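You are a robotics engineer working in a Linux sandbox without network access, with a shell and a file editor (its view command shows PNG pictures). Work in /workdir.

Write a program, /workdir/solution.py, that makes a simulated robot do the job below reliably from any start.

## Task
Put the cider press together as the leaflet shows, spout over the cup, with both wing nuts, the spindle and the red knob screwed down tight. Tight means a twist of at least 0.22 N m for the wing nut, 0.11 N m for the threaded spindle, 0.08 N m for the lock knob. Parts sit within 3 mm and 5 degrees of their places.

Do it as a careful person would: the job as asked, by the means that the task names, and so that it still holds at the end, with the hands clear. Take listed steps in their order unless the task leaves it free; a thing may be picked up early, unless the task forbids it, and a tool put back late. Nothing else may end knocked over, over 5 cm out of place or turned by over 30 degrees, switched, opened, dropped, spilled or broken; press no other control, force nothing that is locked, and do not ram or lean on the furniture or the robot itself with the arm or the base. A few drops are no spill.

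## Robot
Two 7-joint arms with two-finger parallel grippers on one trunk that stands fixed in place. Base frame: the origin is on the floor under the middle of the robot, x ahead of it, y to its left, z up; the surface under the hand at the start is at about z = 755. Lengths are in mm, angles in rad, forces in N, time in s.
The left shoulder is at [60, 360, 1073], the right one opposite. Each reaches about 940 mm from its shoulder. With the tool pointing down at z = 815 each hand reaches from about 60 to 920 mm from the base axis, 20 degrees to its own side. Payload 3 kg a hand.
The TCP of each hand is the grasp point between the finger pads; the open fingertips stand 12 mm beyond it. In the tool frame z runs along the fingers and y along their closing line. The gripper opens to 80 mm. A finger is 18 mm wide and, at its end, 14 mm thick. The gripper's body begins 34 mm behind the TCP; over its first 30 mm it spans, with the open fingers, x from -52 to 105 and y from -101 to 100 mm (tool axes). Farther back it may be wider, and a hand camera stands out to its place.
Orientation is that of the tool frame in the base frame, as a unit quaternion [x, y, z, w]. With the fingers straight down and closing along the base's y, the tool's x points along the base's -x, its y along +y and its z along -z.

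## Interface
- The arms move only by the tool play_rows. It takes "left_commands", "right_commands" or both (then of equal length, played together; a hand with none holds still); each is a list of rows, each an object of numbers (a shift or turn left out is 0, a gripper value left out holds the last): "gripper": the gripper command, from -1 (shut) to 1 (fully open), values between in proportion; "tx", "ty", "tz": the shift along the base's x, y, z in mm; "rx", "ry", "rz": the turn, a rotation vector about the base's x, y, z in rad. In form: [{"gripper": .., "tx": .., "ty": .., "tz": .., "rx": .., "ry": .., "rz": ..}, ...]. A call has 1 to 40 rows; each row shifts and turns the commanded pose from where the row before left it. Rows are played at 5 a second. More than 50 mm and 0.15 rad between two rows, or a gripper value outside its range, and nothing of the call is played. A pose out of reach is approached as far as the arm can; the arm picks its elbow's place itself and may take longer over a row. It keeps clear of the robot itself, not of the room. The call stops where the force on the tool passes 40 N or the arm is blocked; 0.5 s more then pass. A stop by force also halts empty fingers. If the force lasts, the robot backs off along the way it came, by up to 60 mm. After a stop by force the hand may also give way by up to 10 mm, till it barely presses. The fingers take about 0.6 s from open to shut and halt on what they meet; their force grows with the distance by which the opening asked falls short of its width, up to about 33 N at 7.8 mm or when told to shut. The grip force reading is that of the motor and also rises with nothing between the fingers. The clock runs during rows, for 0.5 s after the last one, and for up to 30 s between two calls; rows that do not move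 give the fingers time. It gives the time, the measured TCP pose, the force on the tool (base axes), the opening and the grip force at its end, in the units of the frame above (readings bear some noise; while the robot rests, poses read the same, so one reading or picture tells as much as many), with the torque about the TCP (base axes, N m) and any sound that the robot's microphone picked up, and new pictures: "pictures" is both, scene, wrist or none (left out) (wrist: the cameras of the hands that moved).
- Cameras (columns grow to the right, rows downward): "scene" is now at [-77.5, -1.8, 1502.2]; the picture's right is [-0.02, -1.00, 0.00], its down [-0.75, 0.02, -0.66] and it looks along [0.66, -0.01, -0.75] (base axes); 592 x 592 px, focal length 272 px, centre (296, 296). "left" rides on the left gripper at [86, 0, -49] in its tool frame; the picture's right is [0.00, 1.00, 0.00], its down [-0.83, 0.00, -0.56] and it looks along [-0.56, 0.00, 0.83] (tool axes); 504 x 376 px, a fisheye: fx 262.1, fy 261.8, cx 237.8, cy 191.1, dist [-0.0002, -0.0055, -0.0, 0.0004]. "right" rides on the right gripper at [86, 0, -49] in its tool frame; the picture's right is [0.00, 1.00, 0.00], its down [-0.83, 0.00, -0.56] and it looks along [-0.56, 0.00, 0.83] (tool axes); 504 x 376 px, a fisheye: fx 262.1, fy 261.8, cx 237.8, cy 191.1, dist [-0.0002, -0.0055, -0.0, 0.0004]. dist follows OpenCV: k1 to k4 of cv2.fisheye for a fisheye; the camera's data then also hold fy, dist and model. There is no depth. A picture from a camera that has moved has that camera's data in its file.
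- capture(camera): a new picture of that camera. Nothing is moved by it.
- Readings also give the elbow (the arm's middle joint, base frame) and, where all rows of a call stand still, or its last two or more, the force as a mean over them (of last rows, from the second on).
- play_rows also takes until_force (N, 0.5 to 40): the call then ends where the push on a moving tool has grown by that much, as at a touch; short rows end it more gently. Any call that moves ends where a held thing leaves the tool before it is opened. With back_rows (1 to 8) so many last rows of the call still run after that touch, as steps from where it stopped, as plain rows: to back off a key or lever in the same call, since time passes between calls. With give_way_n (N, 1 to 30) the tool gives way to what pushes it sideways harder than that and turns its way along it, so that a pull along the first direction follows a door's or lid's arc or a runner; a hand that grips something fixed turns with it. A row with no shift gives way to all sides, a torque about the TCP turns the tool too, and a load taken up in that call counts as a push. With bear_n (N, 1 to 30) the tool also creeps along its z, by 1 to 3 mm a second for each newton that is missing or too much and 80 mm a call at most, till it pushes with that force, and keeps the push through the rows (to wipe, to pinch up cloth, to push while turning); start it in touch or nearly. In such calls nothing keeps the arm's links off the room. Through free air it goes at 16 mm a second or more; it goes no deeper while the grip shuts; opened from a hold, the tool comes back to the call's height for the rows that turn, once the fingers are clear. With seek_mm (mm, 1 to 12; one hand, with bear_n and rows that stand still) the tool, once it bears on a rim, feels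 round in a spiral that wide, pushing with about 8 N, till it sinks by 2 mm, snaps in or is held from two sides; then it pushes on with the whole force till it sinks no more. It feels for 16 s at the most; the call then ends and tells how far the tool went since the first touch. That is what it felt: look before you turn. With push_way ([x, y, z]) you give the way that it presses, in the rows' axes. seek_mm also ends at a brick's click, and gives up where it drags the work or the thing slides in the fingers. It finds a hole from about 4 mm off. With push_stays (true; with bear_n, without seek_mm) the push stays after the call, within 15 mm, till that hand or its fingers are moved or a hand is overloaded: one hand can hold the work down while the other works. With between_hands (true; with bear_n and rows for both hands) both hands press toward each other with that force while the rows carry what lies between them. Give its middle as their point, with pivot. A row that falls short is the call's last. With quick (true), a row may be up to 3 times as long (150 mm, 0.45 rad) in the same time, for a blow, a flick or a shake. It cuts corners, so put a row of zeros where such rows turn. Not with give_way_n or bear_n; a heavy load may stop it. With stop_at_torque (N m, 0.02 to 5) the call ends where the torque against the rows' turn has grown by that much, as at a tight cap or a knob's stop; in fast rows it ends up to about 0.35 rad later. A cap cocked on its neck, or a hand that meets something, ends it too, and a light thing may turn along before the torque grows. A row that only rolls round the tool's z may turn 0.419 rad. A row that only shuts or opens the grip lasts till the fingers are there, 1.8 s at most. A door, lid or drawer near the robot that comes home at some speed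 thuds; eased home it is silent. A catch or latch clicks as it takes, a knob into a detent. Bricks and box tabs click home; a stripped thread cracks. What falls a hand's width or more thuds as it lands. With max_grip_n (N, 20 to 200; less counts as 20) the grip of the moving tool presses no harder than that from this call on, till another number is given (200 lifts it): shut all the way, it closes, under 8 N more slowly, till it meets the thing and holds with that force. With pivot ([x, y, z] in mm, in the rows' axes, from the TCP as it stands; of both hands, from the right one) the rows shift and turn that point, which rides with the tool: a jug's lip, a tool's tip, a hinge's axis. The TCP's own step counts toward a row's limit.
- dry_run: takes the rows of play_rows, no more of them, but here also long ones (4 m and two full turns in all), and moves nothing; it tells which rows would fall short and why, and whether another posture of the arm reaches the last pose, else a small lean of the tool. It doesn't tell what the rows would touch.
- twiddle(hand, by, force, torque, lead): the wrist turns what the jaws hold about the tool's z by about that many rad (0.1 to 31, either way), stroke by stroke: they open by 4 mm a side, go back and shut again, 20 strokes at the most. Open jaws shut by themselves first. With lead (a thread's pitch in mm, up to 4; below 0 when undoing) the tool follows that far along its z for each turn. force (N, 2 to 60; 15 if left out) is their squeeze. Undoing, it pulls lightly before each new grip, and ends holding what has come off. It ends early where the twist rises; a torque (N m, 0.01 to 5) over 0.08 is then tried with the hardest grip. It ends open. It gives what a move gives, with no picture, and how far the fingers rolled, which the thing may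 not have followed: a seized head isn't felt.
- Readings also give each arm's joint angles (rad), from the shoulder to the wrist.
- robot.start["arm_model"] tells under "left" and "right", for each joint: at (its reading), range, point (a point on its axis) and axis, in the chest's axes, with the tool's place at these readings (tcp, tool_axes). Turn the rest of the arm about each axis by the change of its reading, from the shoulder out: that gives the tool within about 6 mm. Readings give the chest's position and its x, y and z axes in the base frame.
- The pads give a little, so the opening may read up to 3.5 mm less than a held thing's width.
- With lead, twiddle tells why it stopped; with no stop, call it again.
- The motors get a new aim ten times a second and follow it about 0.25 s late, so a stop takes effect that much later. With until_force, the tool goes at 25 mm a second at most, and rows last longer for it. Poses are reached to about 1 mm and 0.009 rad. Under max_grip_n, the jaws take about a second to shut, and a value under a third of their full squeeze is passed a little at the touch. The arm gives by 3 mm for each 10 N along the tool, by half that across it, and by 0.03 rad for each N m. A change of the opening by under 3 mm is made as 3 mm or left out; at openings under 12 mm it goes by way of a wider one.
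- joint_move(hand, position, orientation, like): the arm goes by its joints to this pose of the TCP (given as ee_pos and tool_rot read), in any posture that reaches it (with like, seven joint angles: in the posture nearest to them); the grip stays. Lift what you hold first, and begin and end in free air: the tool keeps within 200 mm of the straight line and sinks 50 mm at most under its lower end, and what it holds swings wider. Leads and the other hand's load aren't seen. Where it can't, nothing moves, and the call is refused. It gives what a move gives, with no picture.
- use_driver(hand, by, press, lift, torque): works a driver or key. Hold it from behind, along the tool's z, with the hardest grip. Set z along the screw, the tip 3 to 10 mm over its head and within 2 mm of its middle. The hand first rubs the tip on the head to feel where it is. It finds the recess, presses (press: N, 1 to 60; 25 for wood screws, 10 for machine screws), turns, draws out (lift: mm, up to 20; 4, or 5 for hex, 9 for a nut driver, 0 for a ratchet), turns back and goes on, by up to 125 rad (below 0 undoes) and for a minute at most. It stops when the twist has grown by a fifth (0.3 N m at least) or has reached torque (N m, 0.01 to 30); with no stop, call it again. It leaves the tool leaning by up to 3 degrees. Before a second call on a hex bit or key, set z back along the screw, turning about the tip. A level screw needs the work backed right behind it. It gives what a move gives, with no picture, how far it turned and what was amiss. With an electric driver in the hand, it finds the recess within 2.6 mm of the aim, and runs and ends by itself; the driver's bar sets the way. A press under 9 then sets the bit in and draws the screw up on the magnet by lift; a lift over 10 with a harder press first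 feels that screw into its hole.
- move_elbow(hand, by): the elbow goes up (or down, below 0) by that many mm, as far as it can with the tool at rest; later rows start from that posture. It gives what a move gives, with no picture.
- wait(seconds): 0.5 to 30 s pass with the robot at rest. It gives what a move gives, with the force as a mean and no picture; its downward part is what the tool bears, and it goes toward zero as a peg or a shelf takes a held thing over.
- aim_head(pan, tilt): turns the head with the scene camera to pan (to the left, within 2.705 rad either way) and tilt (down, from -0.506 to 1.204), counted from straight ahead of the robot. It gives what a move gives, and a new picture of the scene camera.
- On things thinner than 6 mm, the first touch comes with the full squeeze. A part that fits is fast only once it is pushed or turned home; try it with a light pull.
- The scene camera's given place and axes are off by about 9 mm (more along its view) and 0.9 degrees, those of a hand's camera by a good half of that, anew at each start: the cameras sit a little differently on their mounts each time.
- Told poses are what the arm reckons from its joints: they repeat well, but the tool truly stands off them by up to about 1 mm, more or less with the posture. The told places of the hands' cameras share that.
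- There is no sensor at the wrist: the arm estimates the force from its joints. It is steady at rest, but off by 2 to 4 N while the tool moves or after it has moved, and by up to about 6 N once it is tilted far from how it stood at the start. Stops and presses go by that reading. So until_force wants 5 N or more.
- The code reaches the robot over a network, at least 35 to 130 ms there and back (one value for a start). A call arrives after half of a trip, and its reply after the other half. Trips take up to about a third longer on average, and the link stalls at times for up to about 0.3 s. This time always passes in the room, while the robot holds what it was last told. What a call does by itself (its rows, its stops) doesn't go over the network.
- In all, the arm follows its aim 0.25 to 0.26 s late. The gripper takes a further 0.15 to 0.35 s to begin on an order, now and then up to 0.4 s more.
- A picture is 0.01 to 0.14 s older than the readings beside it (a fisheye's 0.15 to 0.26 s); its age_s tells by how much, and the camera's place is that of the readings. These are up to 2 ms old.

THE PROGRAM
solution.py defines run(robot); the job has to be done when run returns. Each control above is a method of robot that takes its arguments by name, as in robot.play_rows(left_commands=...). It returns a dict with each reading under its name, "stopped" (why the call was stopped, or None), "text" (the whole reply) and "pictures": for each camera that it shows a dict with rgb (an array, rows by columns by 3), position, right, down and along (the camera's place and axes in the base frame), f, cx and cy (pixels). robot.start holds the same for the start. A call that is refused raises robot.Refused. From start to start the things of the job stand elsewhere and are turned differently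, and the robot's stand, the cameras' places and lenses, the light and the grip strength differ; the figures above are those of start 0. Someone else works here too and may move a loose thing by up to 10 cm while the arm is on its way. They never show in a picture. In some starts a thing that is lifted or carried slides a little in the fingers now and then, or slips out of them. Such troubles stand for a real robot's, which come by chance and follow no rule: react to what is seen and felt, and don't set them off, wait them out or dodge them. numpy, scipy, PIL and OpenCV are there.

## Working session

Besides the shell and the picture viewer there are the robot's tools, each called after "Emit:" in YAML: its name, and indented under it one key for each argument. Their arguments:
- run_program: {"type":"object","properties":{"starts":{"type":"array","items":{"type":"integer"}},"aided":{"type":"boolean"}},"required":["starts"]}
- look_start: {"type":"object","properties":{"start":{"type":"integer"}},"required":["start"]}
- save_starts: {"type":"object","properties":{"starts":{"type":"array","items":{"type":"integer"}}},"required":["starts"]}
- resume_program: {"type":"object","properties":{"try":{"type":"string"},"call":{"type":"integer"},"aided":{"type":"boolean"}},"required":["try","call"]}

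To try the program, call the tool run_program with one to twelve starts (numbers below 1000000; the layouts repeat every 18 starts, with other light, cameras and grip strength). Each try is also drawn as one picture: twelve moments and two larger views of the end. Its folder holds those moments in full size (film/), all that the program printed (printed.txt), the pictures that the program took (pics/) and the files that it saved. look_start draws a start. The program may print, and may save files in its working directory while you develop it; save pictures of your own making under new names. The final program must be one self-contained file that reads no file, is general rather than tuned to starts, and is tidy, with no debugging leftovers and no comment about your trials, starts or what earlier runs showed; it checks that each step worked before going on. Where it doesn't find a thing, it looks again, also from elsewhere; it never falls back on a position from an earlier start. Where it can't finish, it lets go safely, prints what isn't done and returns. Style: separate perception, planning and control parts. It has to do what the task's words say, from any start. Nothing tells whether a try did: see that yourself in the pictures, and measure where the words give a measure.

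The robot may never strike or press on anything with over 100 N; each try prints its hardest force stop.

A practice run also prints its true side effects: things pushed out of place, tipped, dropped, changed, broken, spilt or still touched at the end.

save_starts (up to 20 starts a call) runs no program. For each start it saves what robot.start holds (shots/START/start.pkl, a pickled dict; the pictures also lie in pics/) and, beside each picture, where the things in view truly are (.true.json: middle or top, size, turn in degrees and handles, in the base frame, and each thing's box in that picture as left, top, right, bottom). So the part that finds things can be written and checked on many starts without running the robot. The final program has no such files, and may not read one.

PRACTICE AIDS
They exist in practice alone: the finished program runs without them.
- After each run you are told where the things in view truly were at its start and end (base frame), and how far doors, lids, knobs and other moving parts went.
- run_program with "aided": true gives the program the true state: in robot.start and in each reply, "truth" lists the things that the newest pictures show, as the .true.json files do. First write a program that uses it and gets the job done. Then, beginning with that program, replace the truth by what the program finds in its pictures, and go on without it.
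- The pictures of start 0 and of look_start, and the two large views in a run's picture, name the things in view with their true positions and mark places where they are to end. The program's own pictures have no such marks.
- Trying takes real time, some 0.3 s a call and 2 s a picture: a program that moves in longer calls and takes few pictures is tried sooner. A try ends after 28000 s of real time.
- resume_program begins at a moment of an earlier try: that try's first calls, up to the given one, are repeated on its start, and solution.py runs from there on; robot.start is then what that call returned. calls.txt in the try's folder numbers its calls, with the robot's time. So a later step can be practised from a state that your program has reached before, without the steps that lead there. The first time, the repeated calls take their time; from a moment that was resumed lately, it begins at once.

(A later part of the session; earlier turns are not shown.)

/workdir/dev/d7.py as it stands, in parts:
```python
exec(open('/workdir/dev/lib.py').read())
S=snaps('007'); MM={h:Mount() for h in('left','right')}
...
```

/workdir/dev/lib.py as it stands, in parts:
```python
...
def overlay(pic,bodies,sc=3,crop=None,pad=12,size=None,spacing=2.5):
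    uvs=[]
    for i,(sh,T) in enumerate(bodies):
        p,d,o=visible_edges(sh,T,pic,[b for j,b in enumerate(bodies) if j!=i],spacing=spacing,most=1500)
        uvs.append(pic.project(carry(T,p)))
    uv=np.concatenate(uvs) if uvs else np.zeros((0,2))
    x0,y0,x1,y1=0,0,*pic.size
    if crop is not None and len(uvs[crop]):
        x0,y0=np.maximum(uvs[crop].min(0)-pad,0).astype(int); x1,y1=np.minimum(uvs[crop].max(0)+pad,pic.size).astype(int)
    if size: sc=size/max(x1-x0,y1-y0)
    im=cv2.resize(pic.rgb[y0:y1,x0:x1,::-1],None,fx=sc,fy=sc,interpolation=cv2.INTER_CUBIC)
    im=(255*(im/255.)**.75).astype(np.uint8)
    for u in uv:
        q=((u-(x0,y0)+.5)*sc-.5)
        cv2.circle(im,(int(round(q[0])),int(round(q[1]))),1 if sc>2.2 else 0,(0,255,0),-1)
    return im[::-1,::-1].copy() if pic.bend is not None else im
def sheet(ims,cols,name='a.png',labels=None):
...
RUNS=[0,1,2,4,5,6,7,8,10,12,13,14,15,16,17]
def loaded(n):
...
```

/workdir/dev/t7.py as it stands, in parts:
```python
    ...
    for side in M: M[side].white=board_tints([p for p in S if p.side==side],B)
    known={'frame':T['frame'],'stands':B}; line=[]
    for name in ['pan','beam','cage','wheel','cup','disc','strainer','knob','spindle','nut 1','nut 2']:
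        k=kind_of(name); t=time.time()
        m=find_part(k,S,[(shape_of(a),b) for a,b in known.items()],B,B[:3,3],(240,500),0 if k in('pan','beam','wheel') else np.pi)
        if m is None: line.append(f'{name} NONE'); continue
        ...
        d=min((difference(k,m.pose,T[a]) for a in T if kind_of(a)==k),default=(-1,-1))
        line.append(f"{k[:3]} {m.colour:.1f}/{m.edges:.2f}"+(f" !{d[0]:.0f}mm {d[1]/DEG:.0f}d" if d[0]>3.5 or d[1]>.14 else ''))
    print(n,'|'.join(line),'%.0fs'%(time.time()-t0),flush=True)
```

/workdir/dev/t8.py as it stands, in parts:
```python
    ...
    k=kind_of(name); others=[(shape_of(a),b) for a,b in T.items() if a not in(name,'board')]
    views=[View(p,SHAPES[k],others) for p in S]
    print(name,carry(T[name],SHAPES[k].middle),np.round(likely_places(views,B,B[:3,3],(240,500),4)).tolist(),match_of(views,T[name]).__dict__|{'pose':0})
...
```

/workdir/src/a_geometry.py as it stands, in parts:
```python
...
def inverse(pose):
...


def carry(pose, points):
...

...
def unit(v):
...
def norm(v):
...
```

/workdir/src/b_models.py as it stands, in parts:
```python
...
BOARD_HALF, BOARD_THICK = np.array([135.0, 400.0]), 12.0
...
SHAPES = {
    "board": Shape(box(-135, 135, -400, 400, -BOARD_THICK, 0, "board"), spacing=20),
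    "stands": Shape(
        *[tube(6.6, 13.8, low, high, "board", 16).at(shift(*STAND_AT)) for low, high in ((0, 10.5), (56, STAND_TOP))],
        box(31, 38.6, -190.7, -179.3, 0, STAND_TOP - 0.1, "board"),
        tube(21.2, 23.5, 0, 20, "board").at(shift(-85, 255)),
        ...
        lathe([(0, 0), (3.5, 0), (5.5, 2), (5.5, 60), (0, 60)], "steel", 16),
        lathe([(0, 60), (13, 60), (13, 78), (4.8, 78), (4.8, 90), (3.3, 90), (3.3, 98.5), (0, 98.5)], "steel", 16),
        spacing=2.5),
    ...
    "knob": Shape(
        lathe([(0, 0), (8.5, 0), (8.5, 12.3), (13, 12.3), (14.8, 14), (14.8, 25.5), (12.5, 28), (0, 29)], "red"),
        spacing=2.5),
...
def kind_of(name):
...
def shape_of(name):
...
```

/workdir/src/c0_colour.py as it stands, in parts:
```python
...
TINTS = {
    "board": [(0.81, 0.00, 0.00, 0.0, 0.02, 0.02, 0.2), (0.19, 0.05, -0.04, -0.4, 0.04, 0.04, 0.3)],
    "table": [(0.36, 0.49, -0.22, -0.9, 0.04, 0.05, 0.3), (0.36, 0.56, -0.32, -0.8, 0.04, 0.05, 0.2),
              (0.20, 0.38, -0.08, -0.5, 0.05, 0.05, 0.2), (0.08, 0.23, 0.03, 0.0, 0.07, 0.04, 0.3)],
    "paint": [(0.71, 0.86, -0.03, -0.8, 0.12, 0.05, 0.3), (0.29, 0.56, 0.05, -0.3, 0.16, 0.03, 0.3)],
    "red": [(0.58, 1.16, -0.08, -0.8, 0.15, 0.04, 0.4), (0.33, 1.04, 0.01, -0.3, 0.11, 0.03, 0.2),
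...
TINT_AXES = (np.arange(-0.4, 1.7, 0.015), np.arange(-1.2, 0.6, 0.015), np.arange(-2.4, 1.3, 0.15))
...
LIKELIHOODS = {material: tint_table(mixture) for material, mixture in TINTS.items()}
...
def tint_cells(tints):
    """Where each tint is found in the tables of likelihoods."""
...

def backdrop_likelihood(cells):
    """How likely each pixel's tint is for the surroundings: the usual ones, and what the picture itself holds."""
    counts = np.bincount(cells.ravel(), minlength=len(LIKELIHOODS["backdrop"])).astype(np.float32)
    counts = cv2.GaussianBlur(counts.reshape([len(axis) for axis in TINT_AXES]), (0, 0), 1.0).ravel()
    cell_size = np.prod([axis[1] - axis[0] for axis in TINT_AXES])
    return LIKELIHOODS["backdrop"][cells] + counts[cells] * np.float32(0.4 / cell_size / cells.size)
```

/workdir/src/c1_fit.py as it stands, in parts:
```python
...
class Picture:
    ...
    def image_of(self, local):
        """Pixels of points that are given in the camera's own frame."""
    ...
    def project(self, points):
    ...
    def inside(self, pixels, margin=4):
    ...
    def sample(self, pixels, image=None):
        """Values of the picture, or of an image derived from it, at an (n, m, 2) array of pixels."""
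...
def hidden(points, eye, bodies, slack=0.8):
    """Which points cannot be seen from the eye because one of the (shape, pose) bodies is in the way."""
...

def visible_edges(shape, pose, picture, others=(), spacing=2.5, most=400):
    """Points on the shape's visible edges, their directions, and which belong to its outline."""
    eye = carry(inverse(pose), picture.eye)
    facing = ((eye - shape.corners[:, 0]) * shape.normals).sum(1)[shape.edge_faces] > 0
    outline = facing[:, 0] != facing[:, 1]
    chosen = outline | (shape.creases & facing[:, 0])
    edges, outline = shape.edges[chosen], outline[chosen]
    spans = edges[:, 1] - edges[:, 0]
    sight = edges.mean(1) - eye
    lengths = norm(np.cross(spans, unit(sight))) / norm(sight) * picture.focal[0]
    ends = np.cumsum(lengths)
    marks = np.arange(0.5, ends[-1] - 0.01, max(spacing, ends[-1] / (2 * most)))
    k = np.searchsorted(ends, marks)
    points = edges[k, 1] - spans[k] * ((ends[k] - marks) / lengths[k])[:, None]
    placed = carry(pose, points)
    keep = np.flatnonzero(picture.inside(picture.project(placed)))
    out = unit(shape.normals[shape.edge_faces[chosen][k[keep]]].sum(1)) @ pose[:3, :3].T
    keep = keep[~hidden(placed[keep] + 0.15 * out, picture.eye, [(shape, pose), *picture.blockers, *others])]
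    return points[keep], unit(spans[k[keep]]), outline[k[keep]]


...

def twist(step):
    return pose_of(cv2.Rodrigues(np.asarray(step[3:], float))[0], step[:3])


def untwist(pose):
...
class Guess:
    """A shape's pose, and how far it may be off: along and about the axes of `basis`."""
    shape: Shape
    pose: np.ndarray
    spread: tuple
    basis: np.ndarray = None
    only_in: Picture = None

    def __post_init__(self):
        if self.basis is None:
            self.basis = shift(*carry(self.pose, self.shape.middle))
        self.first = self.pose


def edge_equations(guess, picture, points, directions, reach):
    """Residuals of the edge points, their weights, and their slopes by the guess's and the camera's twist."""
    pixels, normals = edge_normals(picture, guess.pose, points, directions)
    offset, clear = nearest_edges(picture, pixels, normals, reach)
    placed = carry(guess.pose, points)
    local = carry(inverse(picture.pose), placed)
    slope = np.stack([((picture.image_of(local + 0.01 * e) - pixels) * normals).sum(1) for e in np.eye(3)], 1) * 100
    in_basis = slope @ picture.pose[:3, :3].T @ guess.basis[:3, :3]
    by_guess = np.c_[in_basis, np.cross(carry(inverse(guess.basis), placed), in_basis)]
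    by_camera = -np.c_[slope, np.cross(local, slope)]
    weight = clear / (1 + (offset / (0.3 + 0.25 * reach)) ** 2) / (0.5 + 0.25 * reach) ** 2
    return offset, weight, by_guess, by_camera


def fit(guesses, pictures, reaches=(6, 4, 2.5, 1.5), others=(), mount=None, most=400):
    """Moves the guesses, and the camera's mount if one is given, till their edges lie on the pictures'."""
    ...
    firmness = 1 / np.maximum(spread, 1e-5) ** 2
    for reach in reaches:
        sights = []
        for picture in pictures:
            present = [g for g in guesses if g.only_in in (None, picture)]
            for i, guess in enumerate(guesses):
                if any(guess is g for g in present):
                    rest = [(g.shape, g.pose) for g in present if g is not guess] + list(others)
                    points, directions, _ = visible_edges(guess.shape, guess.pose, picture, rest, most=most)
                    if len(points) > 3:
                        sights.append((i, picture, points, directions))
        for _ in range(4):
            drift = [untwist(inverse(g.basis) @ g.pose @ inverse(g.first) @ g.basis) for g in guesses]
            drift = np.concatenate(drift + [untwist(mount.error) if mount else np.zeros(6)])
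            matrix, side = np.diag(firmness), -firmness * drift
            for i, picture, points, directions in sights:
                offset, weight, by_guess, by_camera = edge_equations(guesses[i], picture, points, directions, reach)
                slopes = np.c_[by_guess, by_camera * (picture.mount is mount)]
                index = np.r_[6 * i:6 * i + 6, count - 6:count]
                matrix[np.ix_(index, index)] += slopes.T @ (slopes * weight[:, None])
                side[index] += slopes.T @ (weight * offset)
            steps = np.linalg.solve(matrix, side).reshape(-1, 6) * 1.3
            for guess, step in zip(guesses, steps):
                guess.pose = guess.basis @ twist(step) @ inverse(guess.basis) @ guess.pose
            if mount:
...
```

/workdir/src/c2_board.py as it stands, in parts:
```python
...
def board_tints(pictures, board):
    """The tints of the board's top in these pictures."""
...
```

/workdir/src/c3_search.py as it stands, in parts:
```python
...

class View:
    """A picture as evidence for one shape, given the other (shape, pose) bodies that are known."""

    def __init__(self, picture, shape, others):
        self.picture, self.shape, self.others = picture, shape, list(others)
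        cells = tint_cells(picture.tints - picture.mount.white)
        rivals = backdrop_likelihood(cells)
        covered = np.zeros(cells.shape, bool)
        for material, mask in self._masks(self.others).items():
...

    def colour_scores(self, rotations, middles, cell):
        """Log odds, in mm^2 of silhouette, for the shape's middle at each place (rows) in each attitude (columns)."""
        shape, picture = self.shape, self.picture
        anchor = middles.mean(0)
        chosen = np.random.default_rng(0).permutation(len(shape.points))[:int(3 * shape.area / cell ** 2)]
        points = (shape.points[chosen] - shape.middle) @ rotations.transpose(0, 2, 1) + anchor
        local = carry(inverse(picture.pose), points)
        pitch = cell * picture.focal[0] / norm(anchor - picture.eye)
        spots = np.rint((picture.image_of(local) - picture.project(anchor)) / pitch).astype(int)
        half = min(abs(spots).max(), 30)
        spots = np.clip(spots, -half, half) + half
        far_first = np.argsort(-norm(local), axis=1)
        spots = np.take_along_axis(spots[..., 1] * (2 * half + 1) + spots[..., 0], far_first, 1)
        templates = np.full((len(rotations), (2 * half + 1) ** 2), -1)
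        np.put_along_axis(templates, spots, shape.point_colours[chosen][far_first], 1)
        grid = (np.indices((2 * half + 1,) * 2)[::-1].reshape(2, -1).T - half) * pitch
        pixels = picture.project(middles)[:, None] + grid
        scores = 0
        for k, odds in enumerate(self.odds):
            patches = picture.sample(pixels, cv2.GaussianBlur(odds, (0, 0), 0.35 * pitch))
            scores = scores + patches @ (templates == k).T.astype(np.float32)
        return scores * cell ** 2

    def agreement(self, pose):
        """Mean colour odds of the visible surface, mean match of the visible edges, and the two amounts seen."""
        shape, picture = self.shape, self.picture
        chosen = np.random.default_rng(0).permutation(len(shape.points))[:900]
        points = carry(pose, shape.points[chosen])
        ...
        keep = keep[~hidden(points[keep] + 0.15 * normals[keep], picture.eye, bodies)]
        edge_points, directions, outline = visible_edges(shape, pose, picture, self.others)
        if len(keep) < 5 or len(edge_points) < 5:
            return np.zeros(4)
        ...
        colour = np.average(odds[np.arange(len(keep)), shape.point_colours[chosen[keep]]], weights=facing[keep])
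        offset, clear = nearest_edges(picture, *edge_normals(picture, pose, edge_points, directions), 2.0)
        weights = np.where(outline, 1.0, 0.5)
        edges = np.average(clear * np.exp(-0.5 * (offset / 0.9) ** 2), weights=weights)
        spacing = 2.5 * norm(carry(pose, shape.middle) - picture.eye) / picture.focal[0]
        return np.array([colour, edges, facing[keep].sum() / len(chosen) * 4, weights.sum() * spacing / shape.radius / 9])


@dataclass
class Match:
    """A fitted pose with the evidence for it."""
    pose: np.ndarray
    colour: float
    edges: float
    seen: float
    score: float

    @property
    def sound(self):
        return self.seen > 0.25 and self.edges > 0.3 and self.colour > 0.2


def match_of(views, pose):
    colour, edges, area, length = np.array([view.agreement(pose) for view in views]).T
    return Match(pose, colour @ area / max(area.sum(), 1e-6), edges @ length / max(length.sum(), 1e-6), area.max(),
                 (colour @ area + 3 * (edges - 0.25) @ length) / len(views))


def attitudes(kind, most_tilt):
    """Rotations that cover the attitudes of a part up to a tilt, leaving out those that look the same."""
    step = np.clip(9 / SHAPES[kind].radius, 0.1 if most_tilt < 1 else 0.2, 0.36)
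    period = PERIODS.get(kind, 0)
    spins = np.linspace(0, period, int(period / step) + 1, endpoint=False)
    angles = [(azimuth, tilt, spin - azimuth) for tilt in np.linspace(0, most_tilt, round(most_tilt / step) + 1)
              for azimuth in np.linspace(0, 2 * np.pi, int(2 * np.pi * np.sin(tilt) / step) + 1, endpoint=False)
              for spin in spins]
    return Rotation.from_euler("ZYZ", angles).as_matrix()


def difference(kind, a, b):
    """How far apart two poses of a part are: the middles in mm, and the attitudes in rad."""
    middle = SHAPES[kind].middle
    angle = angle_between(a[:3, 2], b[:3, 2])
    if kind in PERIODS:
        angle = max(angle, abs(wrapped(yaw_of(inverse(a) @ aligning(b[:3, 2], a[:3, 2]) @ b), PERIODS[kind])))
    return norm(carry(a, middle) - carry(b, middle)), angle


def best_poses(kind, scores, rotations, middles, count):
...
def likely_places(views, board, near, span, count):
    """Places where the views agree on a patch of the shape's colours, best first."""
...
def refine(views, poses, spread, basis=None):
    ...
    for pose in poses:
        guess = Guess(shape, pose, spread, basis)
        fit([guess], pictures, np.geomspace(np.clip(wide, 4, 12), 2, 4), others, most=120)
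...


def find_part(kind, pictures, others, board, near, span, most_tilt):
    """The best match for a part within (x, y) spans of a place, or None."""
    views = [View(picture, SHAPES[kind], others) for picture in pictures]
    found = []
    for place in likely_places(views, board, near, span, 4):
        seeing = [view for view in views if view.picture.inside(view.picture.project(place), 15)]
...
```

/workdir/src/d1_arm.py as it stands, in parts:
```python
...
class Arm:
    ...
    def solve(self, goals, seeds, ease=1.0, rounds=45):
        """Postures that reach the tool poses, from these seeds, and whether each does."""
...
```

View /workdir/tmp/a.png

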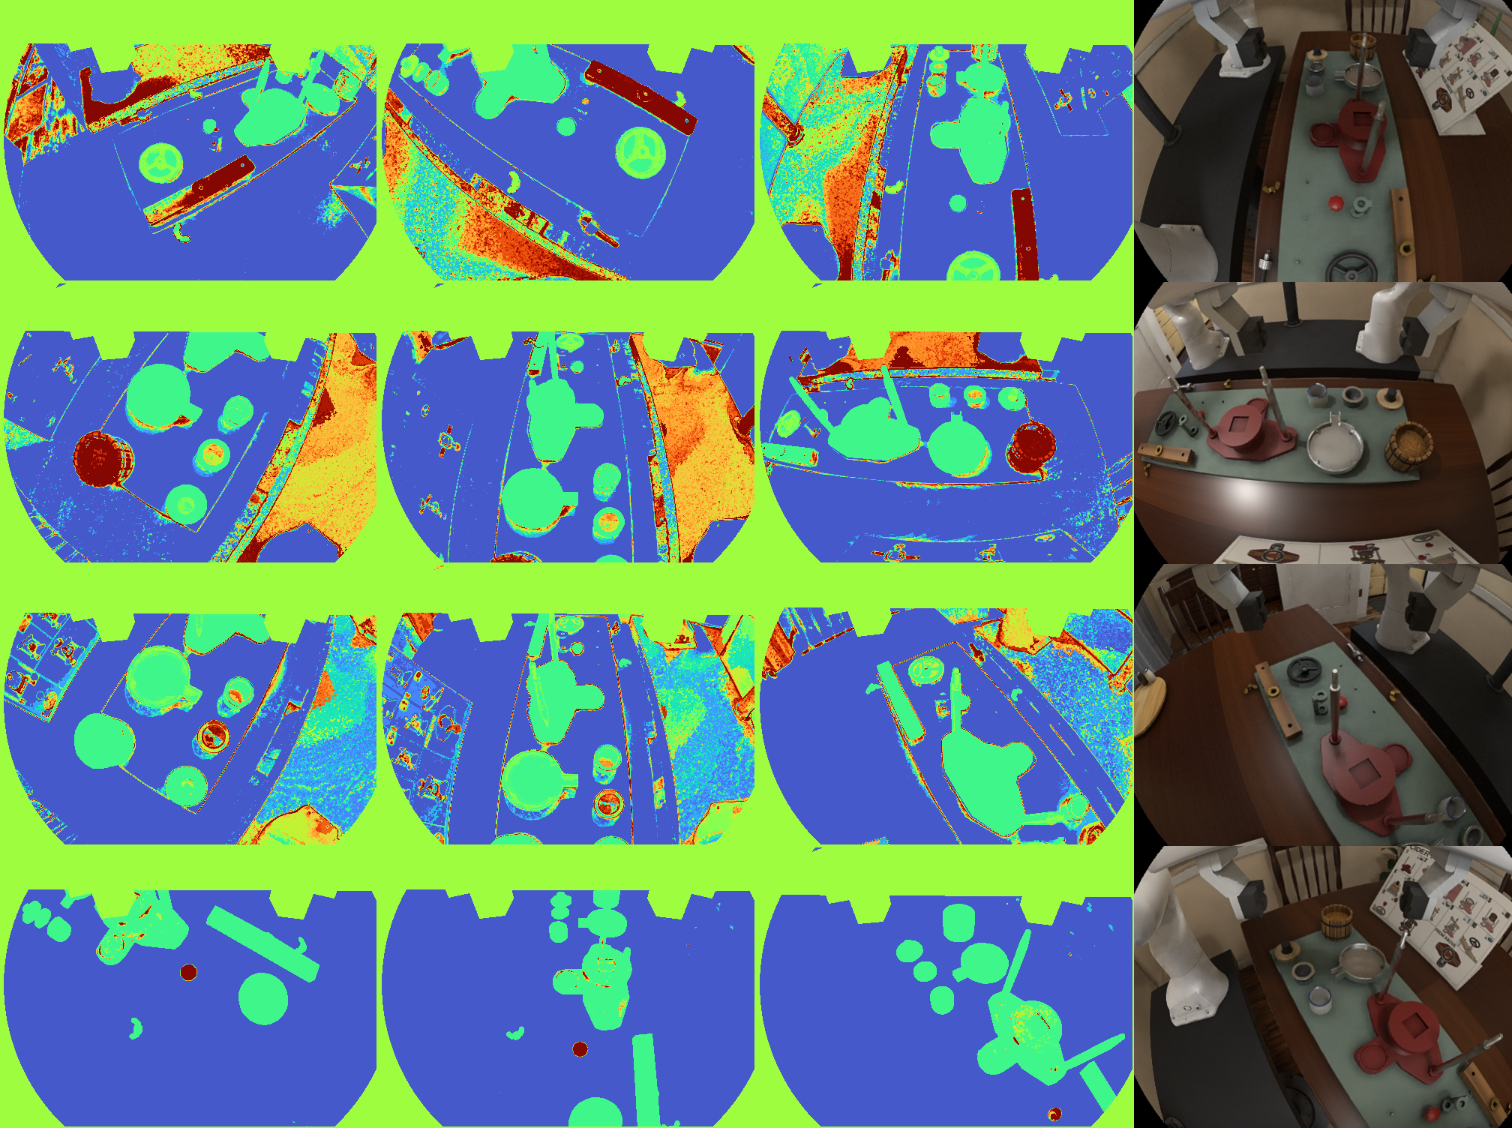

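```bash
cd /workdir; python3 - <<'E'
p='/workdir/src/c0_colour.py'; s=open(p).read()
i=s.index('def backdrop_likelihood')
s=s[:i]+'''def backdrop_likelihood(cells, beyond):
    """How likely each pixel's tint is for board or table, or, `beyond` the work, for whatever is seen there."""
    counts = np.bincount(cells[beyond], minlength=len(LIKELIHOODS["backdrop"])).astype(np.float32)
    counts = cv2.GaussianBlur(counts.reshape([len(axis) for axis in TINT_AXES]), (0, 0), 1.0).ravel()
    cell_size = np.prod([axis[1] - axis[0] for axis in TINT_AXES])
    return LIKELIHOODS["backdrop"][cells] + beyond * counts[cells] * np.float32(0.5 / cell_size / (beyond.sum() + 1))
'''
open(p,'w').write(s)
p='/workdir/src/c3_search.py'; s=open(p).read()
i=s.index('class View:'); j=s.index('    def colour_scores')
s=s[:i]+'''WORK_AREA = np.array([(x, y, -BOARD_THICK) for x in np.linspace(-190, 230, 9) for y in np.linspace(-520, 520, 21)])


def bodies_of(things, without=()):
    return [(shape_of(name), pose) for name, pose in things.items() if name not in ("board", *without)]


class View:
    """A picture as evidence for one part, given the poses of the other things that are known."""

    def __init__(self, picture, name, things):
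        self.picture, self.shape, self.others = picture, shape_of(name), bodies_of(things, [name])
        cells = tint_cells(picture.tints - picture.mount.white)
        rivals = backdrop_likelihood(cells, ~self._mask([(things["board"], WORK_AREA)]))
        floor = np.full(cells.shape, -1.6)
        for material in TINTS:
            mask = self._mask([(pose, points) for shape, pose in self.others
                               for made_of, points in shape.pieces if made_of == material])
            rivals[mask] += LIKELIHOODS[material][cells[mask]]
            floor[mask] = -0.4
        free = picture.inside(np.indices(cells.shape)[::-1].transpose(1, 2, 0), 1)
        free &= ~self._mask([(pose, points) for shape, pose in picture.blockers for _, points in shape.pieces])
        self.odds = [(np.clip(np.log(LIKELIHOODS[material][cells] / rivals + 1e-3), floor, 2.0) * free)
                     .astype(np.float32) for material in self.shape.palette]

    def _mask(self, pieces):
        """The pixels within the hull of any of the (pose, points) pieces."""
        mask = np.zeros(self.picture.size[::-1], np.uint8)
        for pose, points in pieces:
            local = carry(inverse(self.picture.pose) @ pose, points)
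            local = local[local[:, 2] > 0]
            if len(local) > 2:
                cv2.fillConvexPoly(mask, cv2.convexHull(np.rint(self.picture.image_of(local)).astype(np.int32)), 1)
        return mask > 0

'''+s[j:]
s=s.replace('''def find_part(kind, pictures, others, board, near, span, most_tilt):
    """The best match for a part within (x, y) spans of a place, or None."""
    views = [View(picture, SHAPES[kind], others) for picture in pictures]
''','''def find_part(name, pictures, things, near, span, most_tilt):
    """The best match for a part within (x, y) spans of a place, or None."""
    kind, board = kind_of(name), things["board"]
    views = [View(picture, name, things) for picture in pictures]
''')
s=s.replace("likely_places(views, board, near, span, 4)","likely_places(views, board, near, span, 5)")
open(p,'w').write(s)
p='/workdir/dev/t7.py'; s=open(p).read()
s=s.replace("known={'frame'","known={'board':B,'frame'").replace("find_part(k,S,[(shape_of(a),b) for a,b in known.items()],B,B[:3,3]","find_part(name,S,known,B[:3,3]").replace("d[1]>.14","d[1]>.27")
open(p,'w').write(s)
p='/workdir/dev/t8.py'; s=open(p).read()
s=s.replace("View(p,SHAPES[k],others)","View(p,name,T|{'stands':B})")
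open(p,'w').write(s)
E
export OMP_NUM_THREADS=1 OPENBLAS_NUM_THREADS=1; (python3 dev/t7.py 0 1 2 4 5 6 7 8 > tmp/o1 &  python3 dev/t7.py 10 12 13 14 15 16 17 > tmp/o2; wait); cat tmp/o1 tmp/o2
```

```text
0 pan 1.9/0.67|bea 1.8/0.75|cag 1.5/0.67|whe 1.8/0.63|cup 1.3/0.57|dis 1.7/0.70|str 1.8/0.87|kno 1.5/0.66 !2mm 15d|spi 1.6/0.51|nut 1.8/0.68|nut 1.2/0.58 22s
1 pan 1.9/0.69|bea 1.7/0.64|cag 1.7/0.65|whe 1.7/0.58|cup 1.5/0.56|dis 1.9/0.66|str 1.8/0.79|kno 1.8/0.61|spi 1.6/0.50|nut 1.6/0.56|nut 1.2/0.55 19s
2 pan 1.9/0.60|bea 1.8/0.66|cag 1.7/0.41 !9mm 0d|whe 1.8/0.59|cup 1.5/0.62|dis 1.8/0.72|str 1.8/0.80|kno 1.8/0.67|spi 1.2/0.53|nut 1.8/0.65|nut 0.9/0.56 21s
4 pan 1.9/0.69|bea 1.7/0.79|cag 1.6/0.62|whe 1.8/0.73|cup 1.5/0.56|dis 1.8/0.75|str 1.8/0.80 !4mm 2d|kno 1.6/0.79|spi 1.6/0.63|nut 1.5/0.70|nut 1.3/0.71 20s
5 pan 1.8/0.51|bea 1.8/0.70|cag 1.7/0.55|whe 1.7/0.65|cup 1.6/0.56|dis 1.8/0.68|str 1.8/0.68|kno 1.4/0.58 !7mm 162d|spi 1.4/0.44 !3mm 161d|nut 1.3/0.75|nut 1.5/0.61 21s
6 pan 1.9/0.57|bea 1.8/0.65|cag 1.6/0.59|whe 1.7/0.56|cup 1.5/0.53|dis 1.9/0.78|str 1.8/0.79|kno 1.8/0.64|spi 1.6/0.44|nut 1.2/0.52 !4mm 11d|nut 1.1/0.54 !94mm 168d 20s
7 pan 1.9/0.64|bea 1.8/0.75|cag 1.6/0.63|whe 1.7/0.62|cup 1.6/0.68|dis 1.6/0.70|str 1.8/0.79|kno 1.9/0.58 !7mm 145d|spi 1.4/0.51|nut 1.3/0.71|nut 1.0/0.64 23s
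8 pan 1.8/0.58|bea 1.8/0.73|cag 1.6/0.59|whe 1.7/0.58|cup 1.6/0.63|dis 1.9/0.74|str 1.8/0.73|kno 1.5/0.71|spi 1.4/0.53|nut 1.7/0.72|nut 0.9/0.60 20s
10 pan 1.9/0.67|bea 1.8/0.71|cag 1.4/0.48 !8mm 0d|whe 1.8/0.65|cup 1.5/0.65|dis 1.9/0.73|str 1.8/0.78|kno 1.8/0.59|spi 1.7/0.61|nut 1.2/0.69|nut 0.4/0.55 21s
12 pan 1.8/0.60|bea 1.6/0.68|cag 1.6/0.57|whe 1.8/0.59|cup 1.4/0.65|dis 1.9/0.75|str 1.8/0.77 !4mm 4d|kno 1.8/0.69|spi 1.5/0.48|nut 1.7/0.72|nut 1.7/0.58 20s
13 pan 1.8/0.50|bea 1.7/0.76|cag 1.7/0.53|whe 1.8/0.62|cup 1.5/0.50|dis 1.9/0.68|str 1.4/0.77|kno 1.9/0.60|spi 1.5/0.35|nut 1.2/0.59|nut 0.9/0.60 21s
14 pan 1.8/0.59|bea 1.8/0.75|cag 1.6/0.58|whe 1.8/0.63|cup 1.5/0.51 !5mm 4d|dis 1.9/0.76|str 1.9/0.86|kno 1.7/0.56|spi 1.5/0.38|nut 1.4/0.59|nut 1.1/0.48 23s
15 pan 1.8/0.62|bea 1.8/0.70|cag 1.5/0.52 !0mm 178d|whe 1.8/0.64|cup 1.4/0.58|dis 1.8/0.69|str 1.7/0.76|kno 1.8/0.68|spi 1.5/0.37 !550mm 115d|nut 1.7/0.66|nut 1.3/0.66 20s
16 pan 1.8/0.65|bea 1.8/0.73|cag 1.6/0.62|whe 1.8/0.67|cup 1.6/0.68|dis 1.8/0.75|str 1.7/0.84|kno 1.7/0.74|spi 1.7/0.58|nut 1.3/0.58|nut 1.1/0.46 21s
17 pan 1.9/0.59|bea 1.8/0.77|cag 1.6/0.57|whe 1.4/0.61|cup 1.5/0.60|dis 1.7/0.70|str 1.8/0.59 !9mm 9d|kno 1.8/0.64 !5mm 5d|spi 1.6/0.37 !561mm 7d|nut 1.6/0.72 !4mm 5d|nut 1.3/0.57 20s
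```

```bash
cd /workdir; cat > dev/t9.py <<'E'
import sys; sys.path.insert(0,'/workdir/dev')
from lib import *
ims=[]; L={}
for a in sys.argv[1:]:
    n,name,*ks=a.split(','); n=int(n)
    if n not in L: L[n]=loaded(n)
    M,P,tr,T=L[n]; sh=shape_of(name); c=carry(T[name],sh.middle)
    ps=sorted([p for p in P if p.inside(p.project(c),30)],key=lambda p:norm(p.eye-c))
    for k in ks:
        p=ps[int(k)]; ims.append(overlay(p,[(sh,T[name])],crop=0,size=300,spacing=2.5,pad=6))
sheet(ims,5)
E
python3 dev/t9.py 2,knob,0,1 7,knob,0,1 4,knob,0 4,spindle,0,1 2,spindle,0,1 15,spindle,0 "4,nut 1,0,1" "10,nut 1,0,1" "10,nut 2,0" 4,strainer,0,1 7,strainer,0 0,strainer,0 1,disc,0
```

```text
(no output)
```

View /workdir/tmp/a.png

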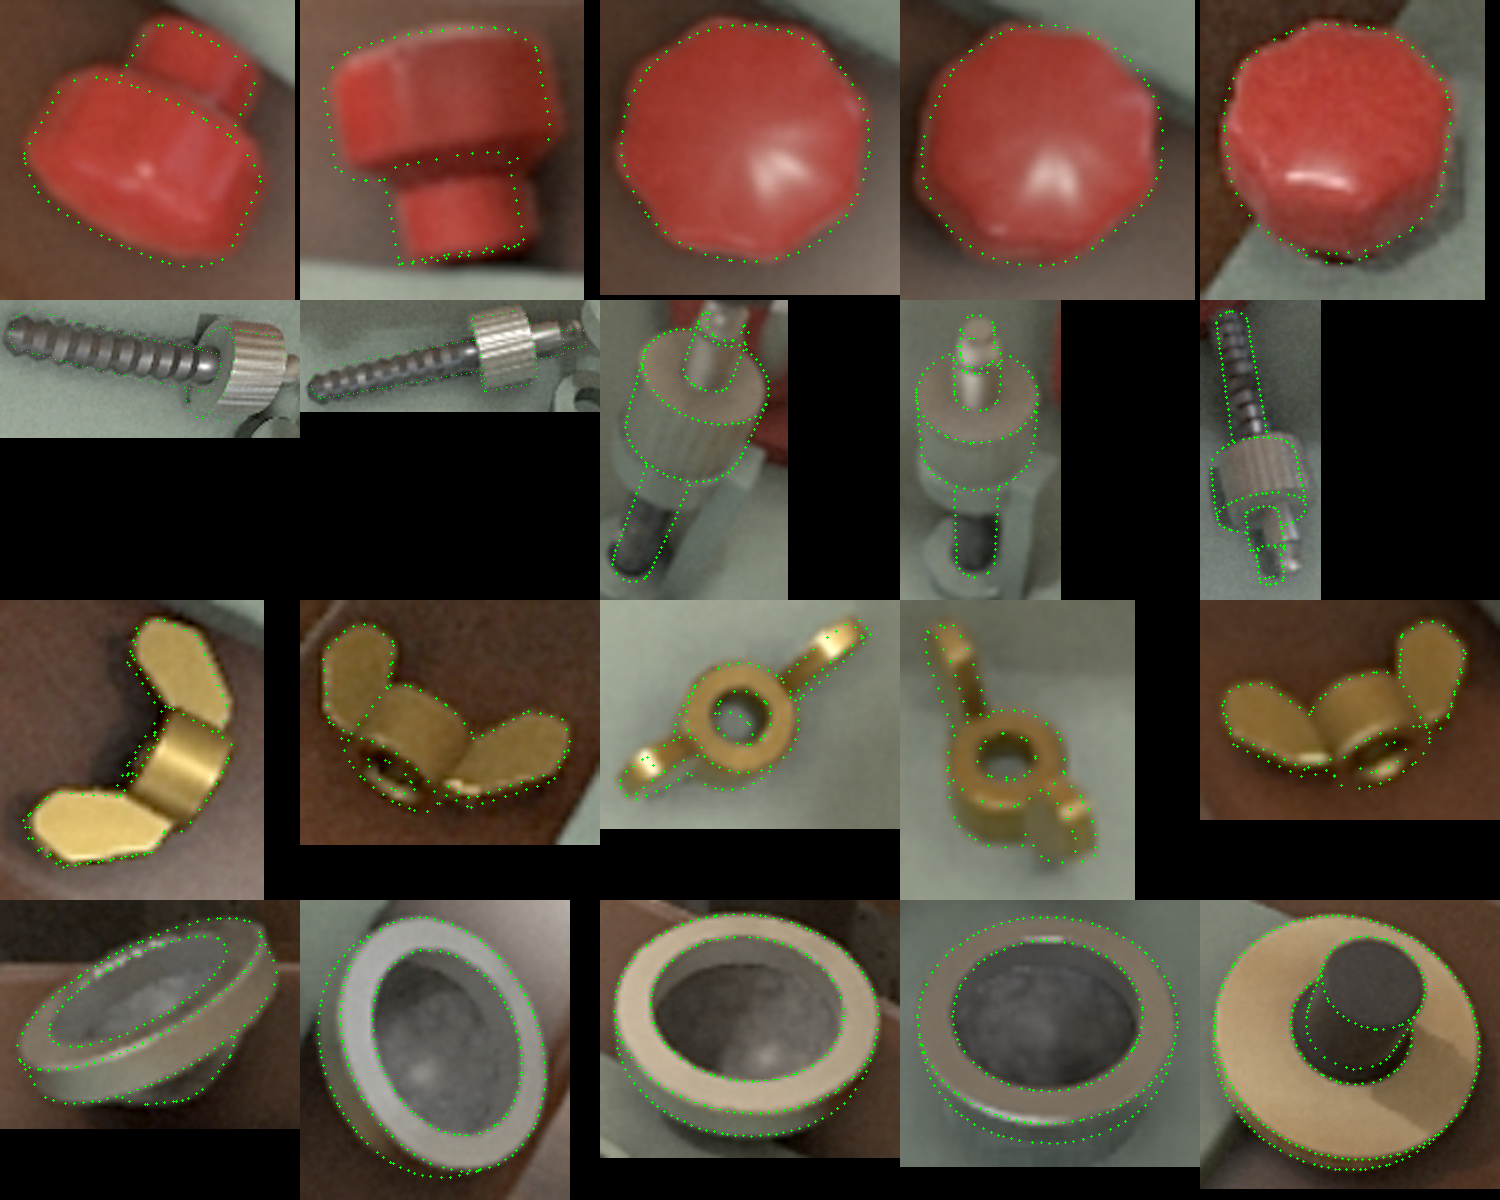

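```bash
cd /workdir; python3 - <<'E'
p='/workdir/src/c1_fit.py'; s=open(p).read()
i=s.index('def visible_edges'); j=s.index('def twist(')
s=s[:i]+'''@dataclass
class Edges:
    """Points on a shape's visible edges, in its own frame; `rim` marks those that border on the background."""
    points: np.ndarray
    directions: np.ndarray
    outward: np.ndarray
    rim: np.ndarray


def visible_edges(shape, pose, picture, others=(), spacing=2.5, most=400):
    eye = carry(inverse(pose), picture.eye)
    facing = ((eye - shape.corners[:, 0]) * shape.normals).sum(1)[shape.edge_faces] > 0
    outline = facing[:, 0] != facing[:, 1]
    chosen = np.flatnonzero(outline | (shape.creases & facing[:, 0]))
    edges = shape.edges[chosen]
    spans = edges[:, 1] - edges[:, 0]
    sight = edges.mean(1) - eye
    lengths = norm(np.cross(spans, unit(sight))) / norm(sight) * picture.focal[0]
    ends = np.cumsum(lengths)
    marks = np.arange(0.5, ends[-1] - 0.01, max(spacing, ends[-1] / (2 * most)))
    k = np.searchsorted(ends, marks)
    points = edges[k, 1] - spans[k] * ((ends[k] - marks) / lengths[k])[:, None]
    out = unit(shape.normals[shape.edge_faces[chosen[k]]].sum(1))
    keep = np.flatnonzero(picture.inside(picture.project(carry(pose, points))))
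    bodies = [(shape, pose), *picture.blockers, *others]
    keep = keep[~hidden(carry(pose, points[keep] + 0.15 * out[keep]), picture.eye, bodies)]
    points, directions, rim = points[keep], unit(spans[k[keep]]), outline[chosen[k[keep]]]
    outward = unit(np.cross(directions, points - eye))
    outward *= np.sign((outward * out[keep]).sum(1, keepdims=True) + 1e-9)
    rim[rim] = ~hidden(carry(pose, eye + 9 * (points[rim] + 2.5 * outward[rim] - eye)), picture.eye, bodies[:1])
    return Edges(points, directions, outward, rim)


def edge_normals(picture, pose, edges):
    """The edge points' pixels and the outward normals there."""
    pixels, ahead, aside = (picture.project(carry(pose, edges.points + 0.2 * way))
                            for way in (0, edges.directions, edges.outward))
    normals = unit(ahead - pixels)[:, ::-1] * (1, -1)
    return pixels, normals * np.sign((normals * (aside - pixels)).sum(1, keepdims=True) + 1e-9)


def nearest_edges(picture, pixels, normals, reach, odds=None, rim=None):
    """Offset along each normal to the picture's most likely edge there, and how clear it is (0 to 1).

    With a map of the odds for the shape's colours, rim points prefer edges at which those colours end.
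    """
    offsets = np.arange(-np.ceil(reach) - 1, np.ceil(reach) + 1.01, 0.5)
    line = pixels[:, None] + offsets[:, None] * normals[:, None]
    aside = 1.2 * normals[:, None, ::-1] * (1, -1)
    left, middle, right = (picture.sample(line + k * aside) for k in (-1, 0, 1))
    level = (left + middle + right) / 3
    slope = norm(level[:, 2:] - level[:, :-2])
    drift = norm(right - left)[:, 1:-1] / 2.4
    contrast = np.maximum(slope - drift, 0) / (3.0 + 0.04 * level[:, 1:-1].mean(-1))
    before, peak, after = slope[:, :-2], slope[:, 1:-1], slope[:, 2:]
    place = offsets[2:-2] + 0.25 * (before - after) / np.minimum(before - 2 * peak + after, -1e-6)
    contrast = contrast[:, 1:-1] * ((peak >= before) & (peak > after))
    fitting = np.ones_like(contrast)
    if odds is not None:
        within = np.cumsum(picture.sample(line, odds), axis=1)[:, 2:-2] / 2
        lack = np.maximum(within.max(1, keepdims=True) - within - 1.5, 0)
        fitting[rim] = 0.1 + 0.9 * np.exp(-0.6 * lack[rim])
    near = np.exp(-0.5 * np.minimum(place / (0.6 * reach), 9) ** 2)
    best = np.argmax(np.sqrt(np.minimum(contrast, 4)) * fitting * near, axis=1)
    rows = np.arange(len(pixels))
    contrast = contrast[rows, best]
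    return np.clip(place[rows, best], -reach, reach), contrast ** 2 / (1 + contrast ** 2) * fitting[rows, best]


'''+s[j:]
s=s.replace('''    only_in: Picture = None

''','''    only_in: Picture = None
    odds: dict = field(default_factory=dict)

''')
s=s.replace("def edge_equations(guess, picture, points, directions, reach):","def edge_equations(guess, picture, edges, reach):")
s=s.replace('''    pixels, normals = edge_normals(picture, guess.pose, points, directions)
    offset, clear = nearest_edges(picture, pixels, normals, reach)
    placed = carry(guess.pose, points)
''','''    pixels, normals = edge_normals(picture, guess.pose, edges)
    offset, clear = nearest_edges(picture, pixels, normals, reach, guess.odds.get(picture), edges.rim)
    placed = carry(guess.pose, edges.points)
''')
s=s.replace('''                    points, directions, _ = visible_edges(guess.shape, guess.pose, picture, rest, most=most)
                    if len(points) > 3:
                        sights.append((i, picture, points, directions))
''','''                    edges = visible_edges(guess.shape, guess.pose, picture, rest, most=most)
                    if len(edges.points) > 3:
                        sights.append((i, picture, edges))
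''')
s=s.replace('''            for i, picture, points, directions in sights:
                offset, weight, by_guess, by_camera = edge_equations(guesses[i], picture, points, directions, reach)''','''            for i, picture, edges in sights:
                offset, weight, by_guess, by_camera = edge_equations(guesses[i], picture, edges, reach)''')
open(p,'w').write(s)
p='/workdir/src/c3_search.py'; s=open(p).read()
s=s.replace('''        edge_points, directions, outline = visible_edges(shape, pose, picture, self.others)
        if len(keep) < 5 or len(edge_points) < 5:''','''        edges = visible_edges(shape, pose, picture, self.others)
        if len(keep) < 5 or len(edges.points) < 5:''')
s=s.replace('''        offset, clear = nearest_edges(picture, *edge_normals(picture, pose, edge_points, directions), 2.0)
        weights = np.where(outline, 1.0, 0.5)
        edges = np.average(clear * np.exp(-0.5 * (offset / 0.9) ** 2), weights=weights)
''','''        offset, clear = nearest_edges(picture, *edge_normals(picture, pose, edges), 3.0, self.any_odds, edges.rim)
        weights = np.where(edges.rim, 1.0, 0.6)
        met = np.average(clear * np.exp(-0.5 * (offset / 1.1) ** 2), weights=weights)
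''')
s=s.replace("return np.array([colour, edges, facing","return np.array([colour, met, facing")
s=s.replace('''for material in self.shape.palette]
''','''for material in self.shape.palette]
        self.any_odds = np.max(self.odds, axis=0)
''',1)
s=s.replace("guess = Guess(shape, pose, spread, basis)","guess = Guess(shape, pose, spread, basis, odds={view.picture: view.any_odds for view in views})")
open(p,'w').write(s)
p='/workdir/dev/lib.py'; s=open(p).read()
s=s.replace("p,d,o=visible_edges(sh,T,pic,[b for j,b in enumerate(bodies) if j!=i],spacing=spacing,most=1500)","p=visible_edges(sh,T,pic,[b for j,b in enumerate(bodies) if j!=i],spacing=spacing,most=1500).points")
open(p,'w').write(s)
p='/workdir/src/b_models.py'; s=open(p).read()
s=s.replace("(13, 12.3), (14.8, 14), (14.8, 25.5), (12.5, 28), (0, 29)]","(11.5, 12.3), (14.6, 14.5), (14.6, 24), (12.4, 27), (7, 29.2), (0, 30)]")
s=s.replace("(3.3, 90), (3.3, 98.5), (0, 98.5)]","(3.3, 90), (3.3, 99.5), (0, 99.5)]")
open(p,'w').write(s)
E
cat > dev/autotune.py <<'E'
import sys,ast,re; sys.path.insert(0,'/workdir/dev')
from lib import *
def source_of(kind):
    src=open('/workdir/src/b_models.py').read(); tree=ast.parse(src)
    d=[n for n in tree.body if isinstance(n,ast.Assign) and getattr(n.targets[0],'id','')=='SHAPES'][0].value
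    return [v for k,v in zip(d.keys,d.values) if k.value==kind][0]
class Par(ast.NodeTransformer):
    def __init__(s): s.vals=[]
    def visit_Call(s,n):
        f=getattr(n.func,'id',getattr(n.func,'attr',''))
        if f=='turn': return n
        n.func=s.visit(n.func); args=[]; after=False
        for i,a in enumerate(n.args):
            skip=after or (f=='ring_of' and i==1) or (f=='arc' and i>2)
            after|=isinstance(a,ast.Constant) and isinstance(a.value,str)
            args.append(a if skip else s.visit(a))
        n.args=args; return n
    def visit_Name(s,n):
        v=globals().get(n.id)
        return s.visit_Constant(ast.Constant(abs(v)),np.sign(v)) if isinstance(v,float) and n.id!='DEG' else n
    def visit_Constant(s,n,sign=1):
        if isinstance(n.value,str) or n.value==0: return n
        if n.value not in s.vals: s.vals.append(n.value)
        return ast.parse(f'{int(sign)}*PP[{s.vals.index(n.value)}]',mode='eval').body
def tune(node,cases,rounds=5,spread=(1.5,1.5,1.5,.03,.03,.05),fixed=()):
    "cases: [picture,pose,others,odds]"
    tr=Par(); code=compile(ast.fix_missing_locations(ast.Expression(tr.visit(node))),'s','eval'); v0=np.array(tr.vals,float); v=v0.copy()
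    build=lambda v:eval(code,globals()|{'PP':v})
    for r in range(rounds):
        sh=build(v); alt=[build(v+.25*e) for e in np.eye(len(v))]; H=np.diag([1e6 if x in fixed else 20. for x in v0]); b=-H@(v-v0)*.3; sc=[]
        trees=[]
        for a in alt:
            n=np.ceil(norm(a.edges[:,1]-a.edges[:,0])/.7).astype(int); k=np.repeat(np.arange(len(n)),n); t=np.concatenate([(np.arange(m)+.5)/m for m in n])
            e=a.edges[k,1]-a.edges[k,0]; u=unit(e); trees.append((cKDTree(np.c_[a.edges[k,0]+t[:,None]*e,3*abs(u)]),u))
        for c in cases:
            p,pose,oth,odds=c[:4]
            if len(c)==4: c.append(Guess(sh,pose,spread,odds={p:odds}))
            g=c[4]; g.shape=sh; fit([g],[p],(4,2.5) if r==0 else (2.5,),oth)
            ed=visible_edges(sh,g.pose,p,oth,most=600)
            if len(ed.points)<20: continue
            off,w,J,_=edge_equations(g,p,ed,2.5); uv,nn=edge_normals(p,g.pose,ed); cols=[]
            for tree,u in trees:
                j=tree.query(np.c_[ed.points,3*abs(ed.directions)])[1]; q=tree.data[j,:3]; q=q+u[j]*((ed.points-q)*u[j]).sum(1,keepdims=True)
                cols.append(np.where(norm(q-ed.points)<.5,((p.project(carry(g.pose,q))-uv)*nn).sum(1)/.25,0))
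            K=np.array(cols).T; sc.append(w.mean()*1.27); w=w*.2
            A=J.T@(J*w[:,None])+np.diag(1/np.array(spread)**2); C=J.T@(K*w[:,None]); drift=untwist(inverse(g.basis)@g.pose@inverse(g.first)@g.basis)
            H+=K.T@(K*w[:,None])-C.T@np.linalg.solve(A,C); b+=K.T@(w*off)-C.T@np.linalg.solve(A,J.T@(w*off)-drift/np.array(spread)**2)
        v=v+np.clip(1.4*np.linalg.solve(H,b),-.8,.8)
    sd=np.sqrt(np.diag(np.linalg.inv(H)))
    print(len(cases),'cases %.2f:'%np.mean(sc),' '.join(f'{a:g}>{x:.1f}'+('?' if s>.15 else '') for a,x,s in zip(v0,v,sd)),flush=True)
    return build(v)
if __name__=='__main__':
  for kind in sys.argv[1:]:
    cases=[]; 
    for n in RUNS:
        M,P,tr,T=loaded(n); T['stands']=T['board']
        for side in M: M[side].white=board_tints([p for p in P if p.side==side and p.tag=='survey'],T['board'])
        for name in T:
            if kind_of(name)!=kind: continue
            sh=SHAPES[kind]; c=carry(T[name],sh.middle)
            for p in sorted([p for p in P if p.inside(p.project(c),40)],key=lambda p:norm(p.eye-c))[:3 if sh.radius>55 else 2]:
                v=View(p,name,T); cases.append([p,T[name],v.others,v.any_odds])
    print(kind,end=' '); sh=tune(source_of(kind),cases)
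    sheet([overlay(c[0],[(sh,c[4].pose)],crop=0,size=300,pad=6) for c in cases[:20:4]],5,f'tune_{kind}.png')
E
export OMP_NUM_THREADS=1 OPENBLAS_NUM_THREADS=1; (python3 dev/autotune.py knob spindle nut strainer disc cup > tmp/o1 2>&1 &  python3 dev/autotune.py cage pan beam wheel frame > tmp/o2 2>&1; wait); cat tmp/o1 tmp/o2
```

```text
knob 30 cases 0.63: 8.5>8.4? 12.3>12.4? 11.5>11.5? 14.6>15.0 14.5>13.9? 24>24.3? 12.4>12.8? 27>27.3? 7>7.0? 29.2>29.3? 30>30.0?
spindle 28 cases 0.44: 3.5>3.5? 5.5>5.4 2>2.1? 60>60.3 13>13.1 78>78.3 4.8>4.6 90>90.1? 3.3>3.2 99.5>99.1?
nut 58 cases 0.56: 4>4.4? 8.2>7.9 10.7>10.6 7.5>7.3? 2.2>2.3 12.4>12.5 20.5>20.6 12.2>12.1 20>19.9 18.1>18.1? 17.4>17.4? 20.8>20.8 19.4>19.5? 10.2>10.3? 1.5>0.7
strainer 30 cases 0.71: 5.8>5.9? 1>0.9? 13>13.1? 6>5.9? 20>20.0? 18>17.9? 27.8>27.6 26>26.2? 20.3>20.2 19>19.0? 12>12.0? 7.5>7.5? 3>3.0?
disc 30 cases 0.69: 36.8>36.7 10>10.1 9>9.0? 16.7>16.8 11>10.5? 12.8>12.7 12>12.4? 36>36.0?
cup 30 cases 0.66: 22.5>22.5? 25>25.0 3>2.5? 38>39.7 21.6>21.5 4.7>4.6? 25.1>25.1 39.7>39.8
cage 45 cases 0.55: 45>44.6 45.2>45.5 74.5>74.7 38.4>38.4 51>51.3? 44>44.0? 45.7>45.9 8.7>8.8 9.4>9.5? 54.4>54.6?
pan 45 cases 0.62: 6.5>7.2 59.6>59.8 25.4>25.2 56.4>56.2 10>10.3? 20>20.0? 7>7.0? 87.5>87.1 55>55.0? 11.5>11.2? 9.9>8.5? 58>58.0? 1>0.3 23.5>25.0? 10.5>10.7
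beam 45 cases 0.66: 17.8>17.9 122>121.8 22>22.1 6.3>6.3 14.6>14.6 21>21.0? 29.5>29.6? 0.5>0.4? 4.6>4.5 0.1>0.1? 100>100.0?
wheel 30 cases 0.54: 42>41.8 6>5.8 5.7>5.5 12.3>12.7 12>11.6 8>8.0? 40>40.0? 3>3.2 2.5>2.5? 9.3>9.3?
frame 45 cases 0.52: 11.5>11.7? 45>45.1? 33>33.4 91>91.3 11>10.8? 26.1>26.3 29.7>29.5 5>5.0? 13>13.3? 42.5>42.5? 28>28.0? 29>29.0? 56>56.0? 54>54.0 67.7>67.3? 20.6>20.6 67>67.3? 67.8>67.7? 12.4>12.9 20.4>20.3? 100>100.1 15>15.0? 6.9>6.7 190>189.7? 3.7>3.6 221>221.0? 0.5>0.5?
```

```bash
cd /workdir; python3 - <<'E'
import cv2,numpy as np
ims=[cv2.imread(f'tmp/tune_{k}.png') for k in('spindle','cage','pan','wheel')]
W=max(i.shape[1] for i in ims)
cv2.imwrite('tmp/a.png',np.vstack([cv2.copyMakeBorder(i,0,0,0,W-i.shape[1],0) for i in ims]))
E
```

```text
(no output)
```

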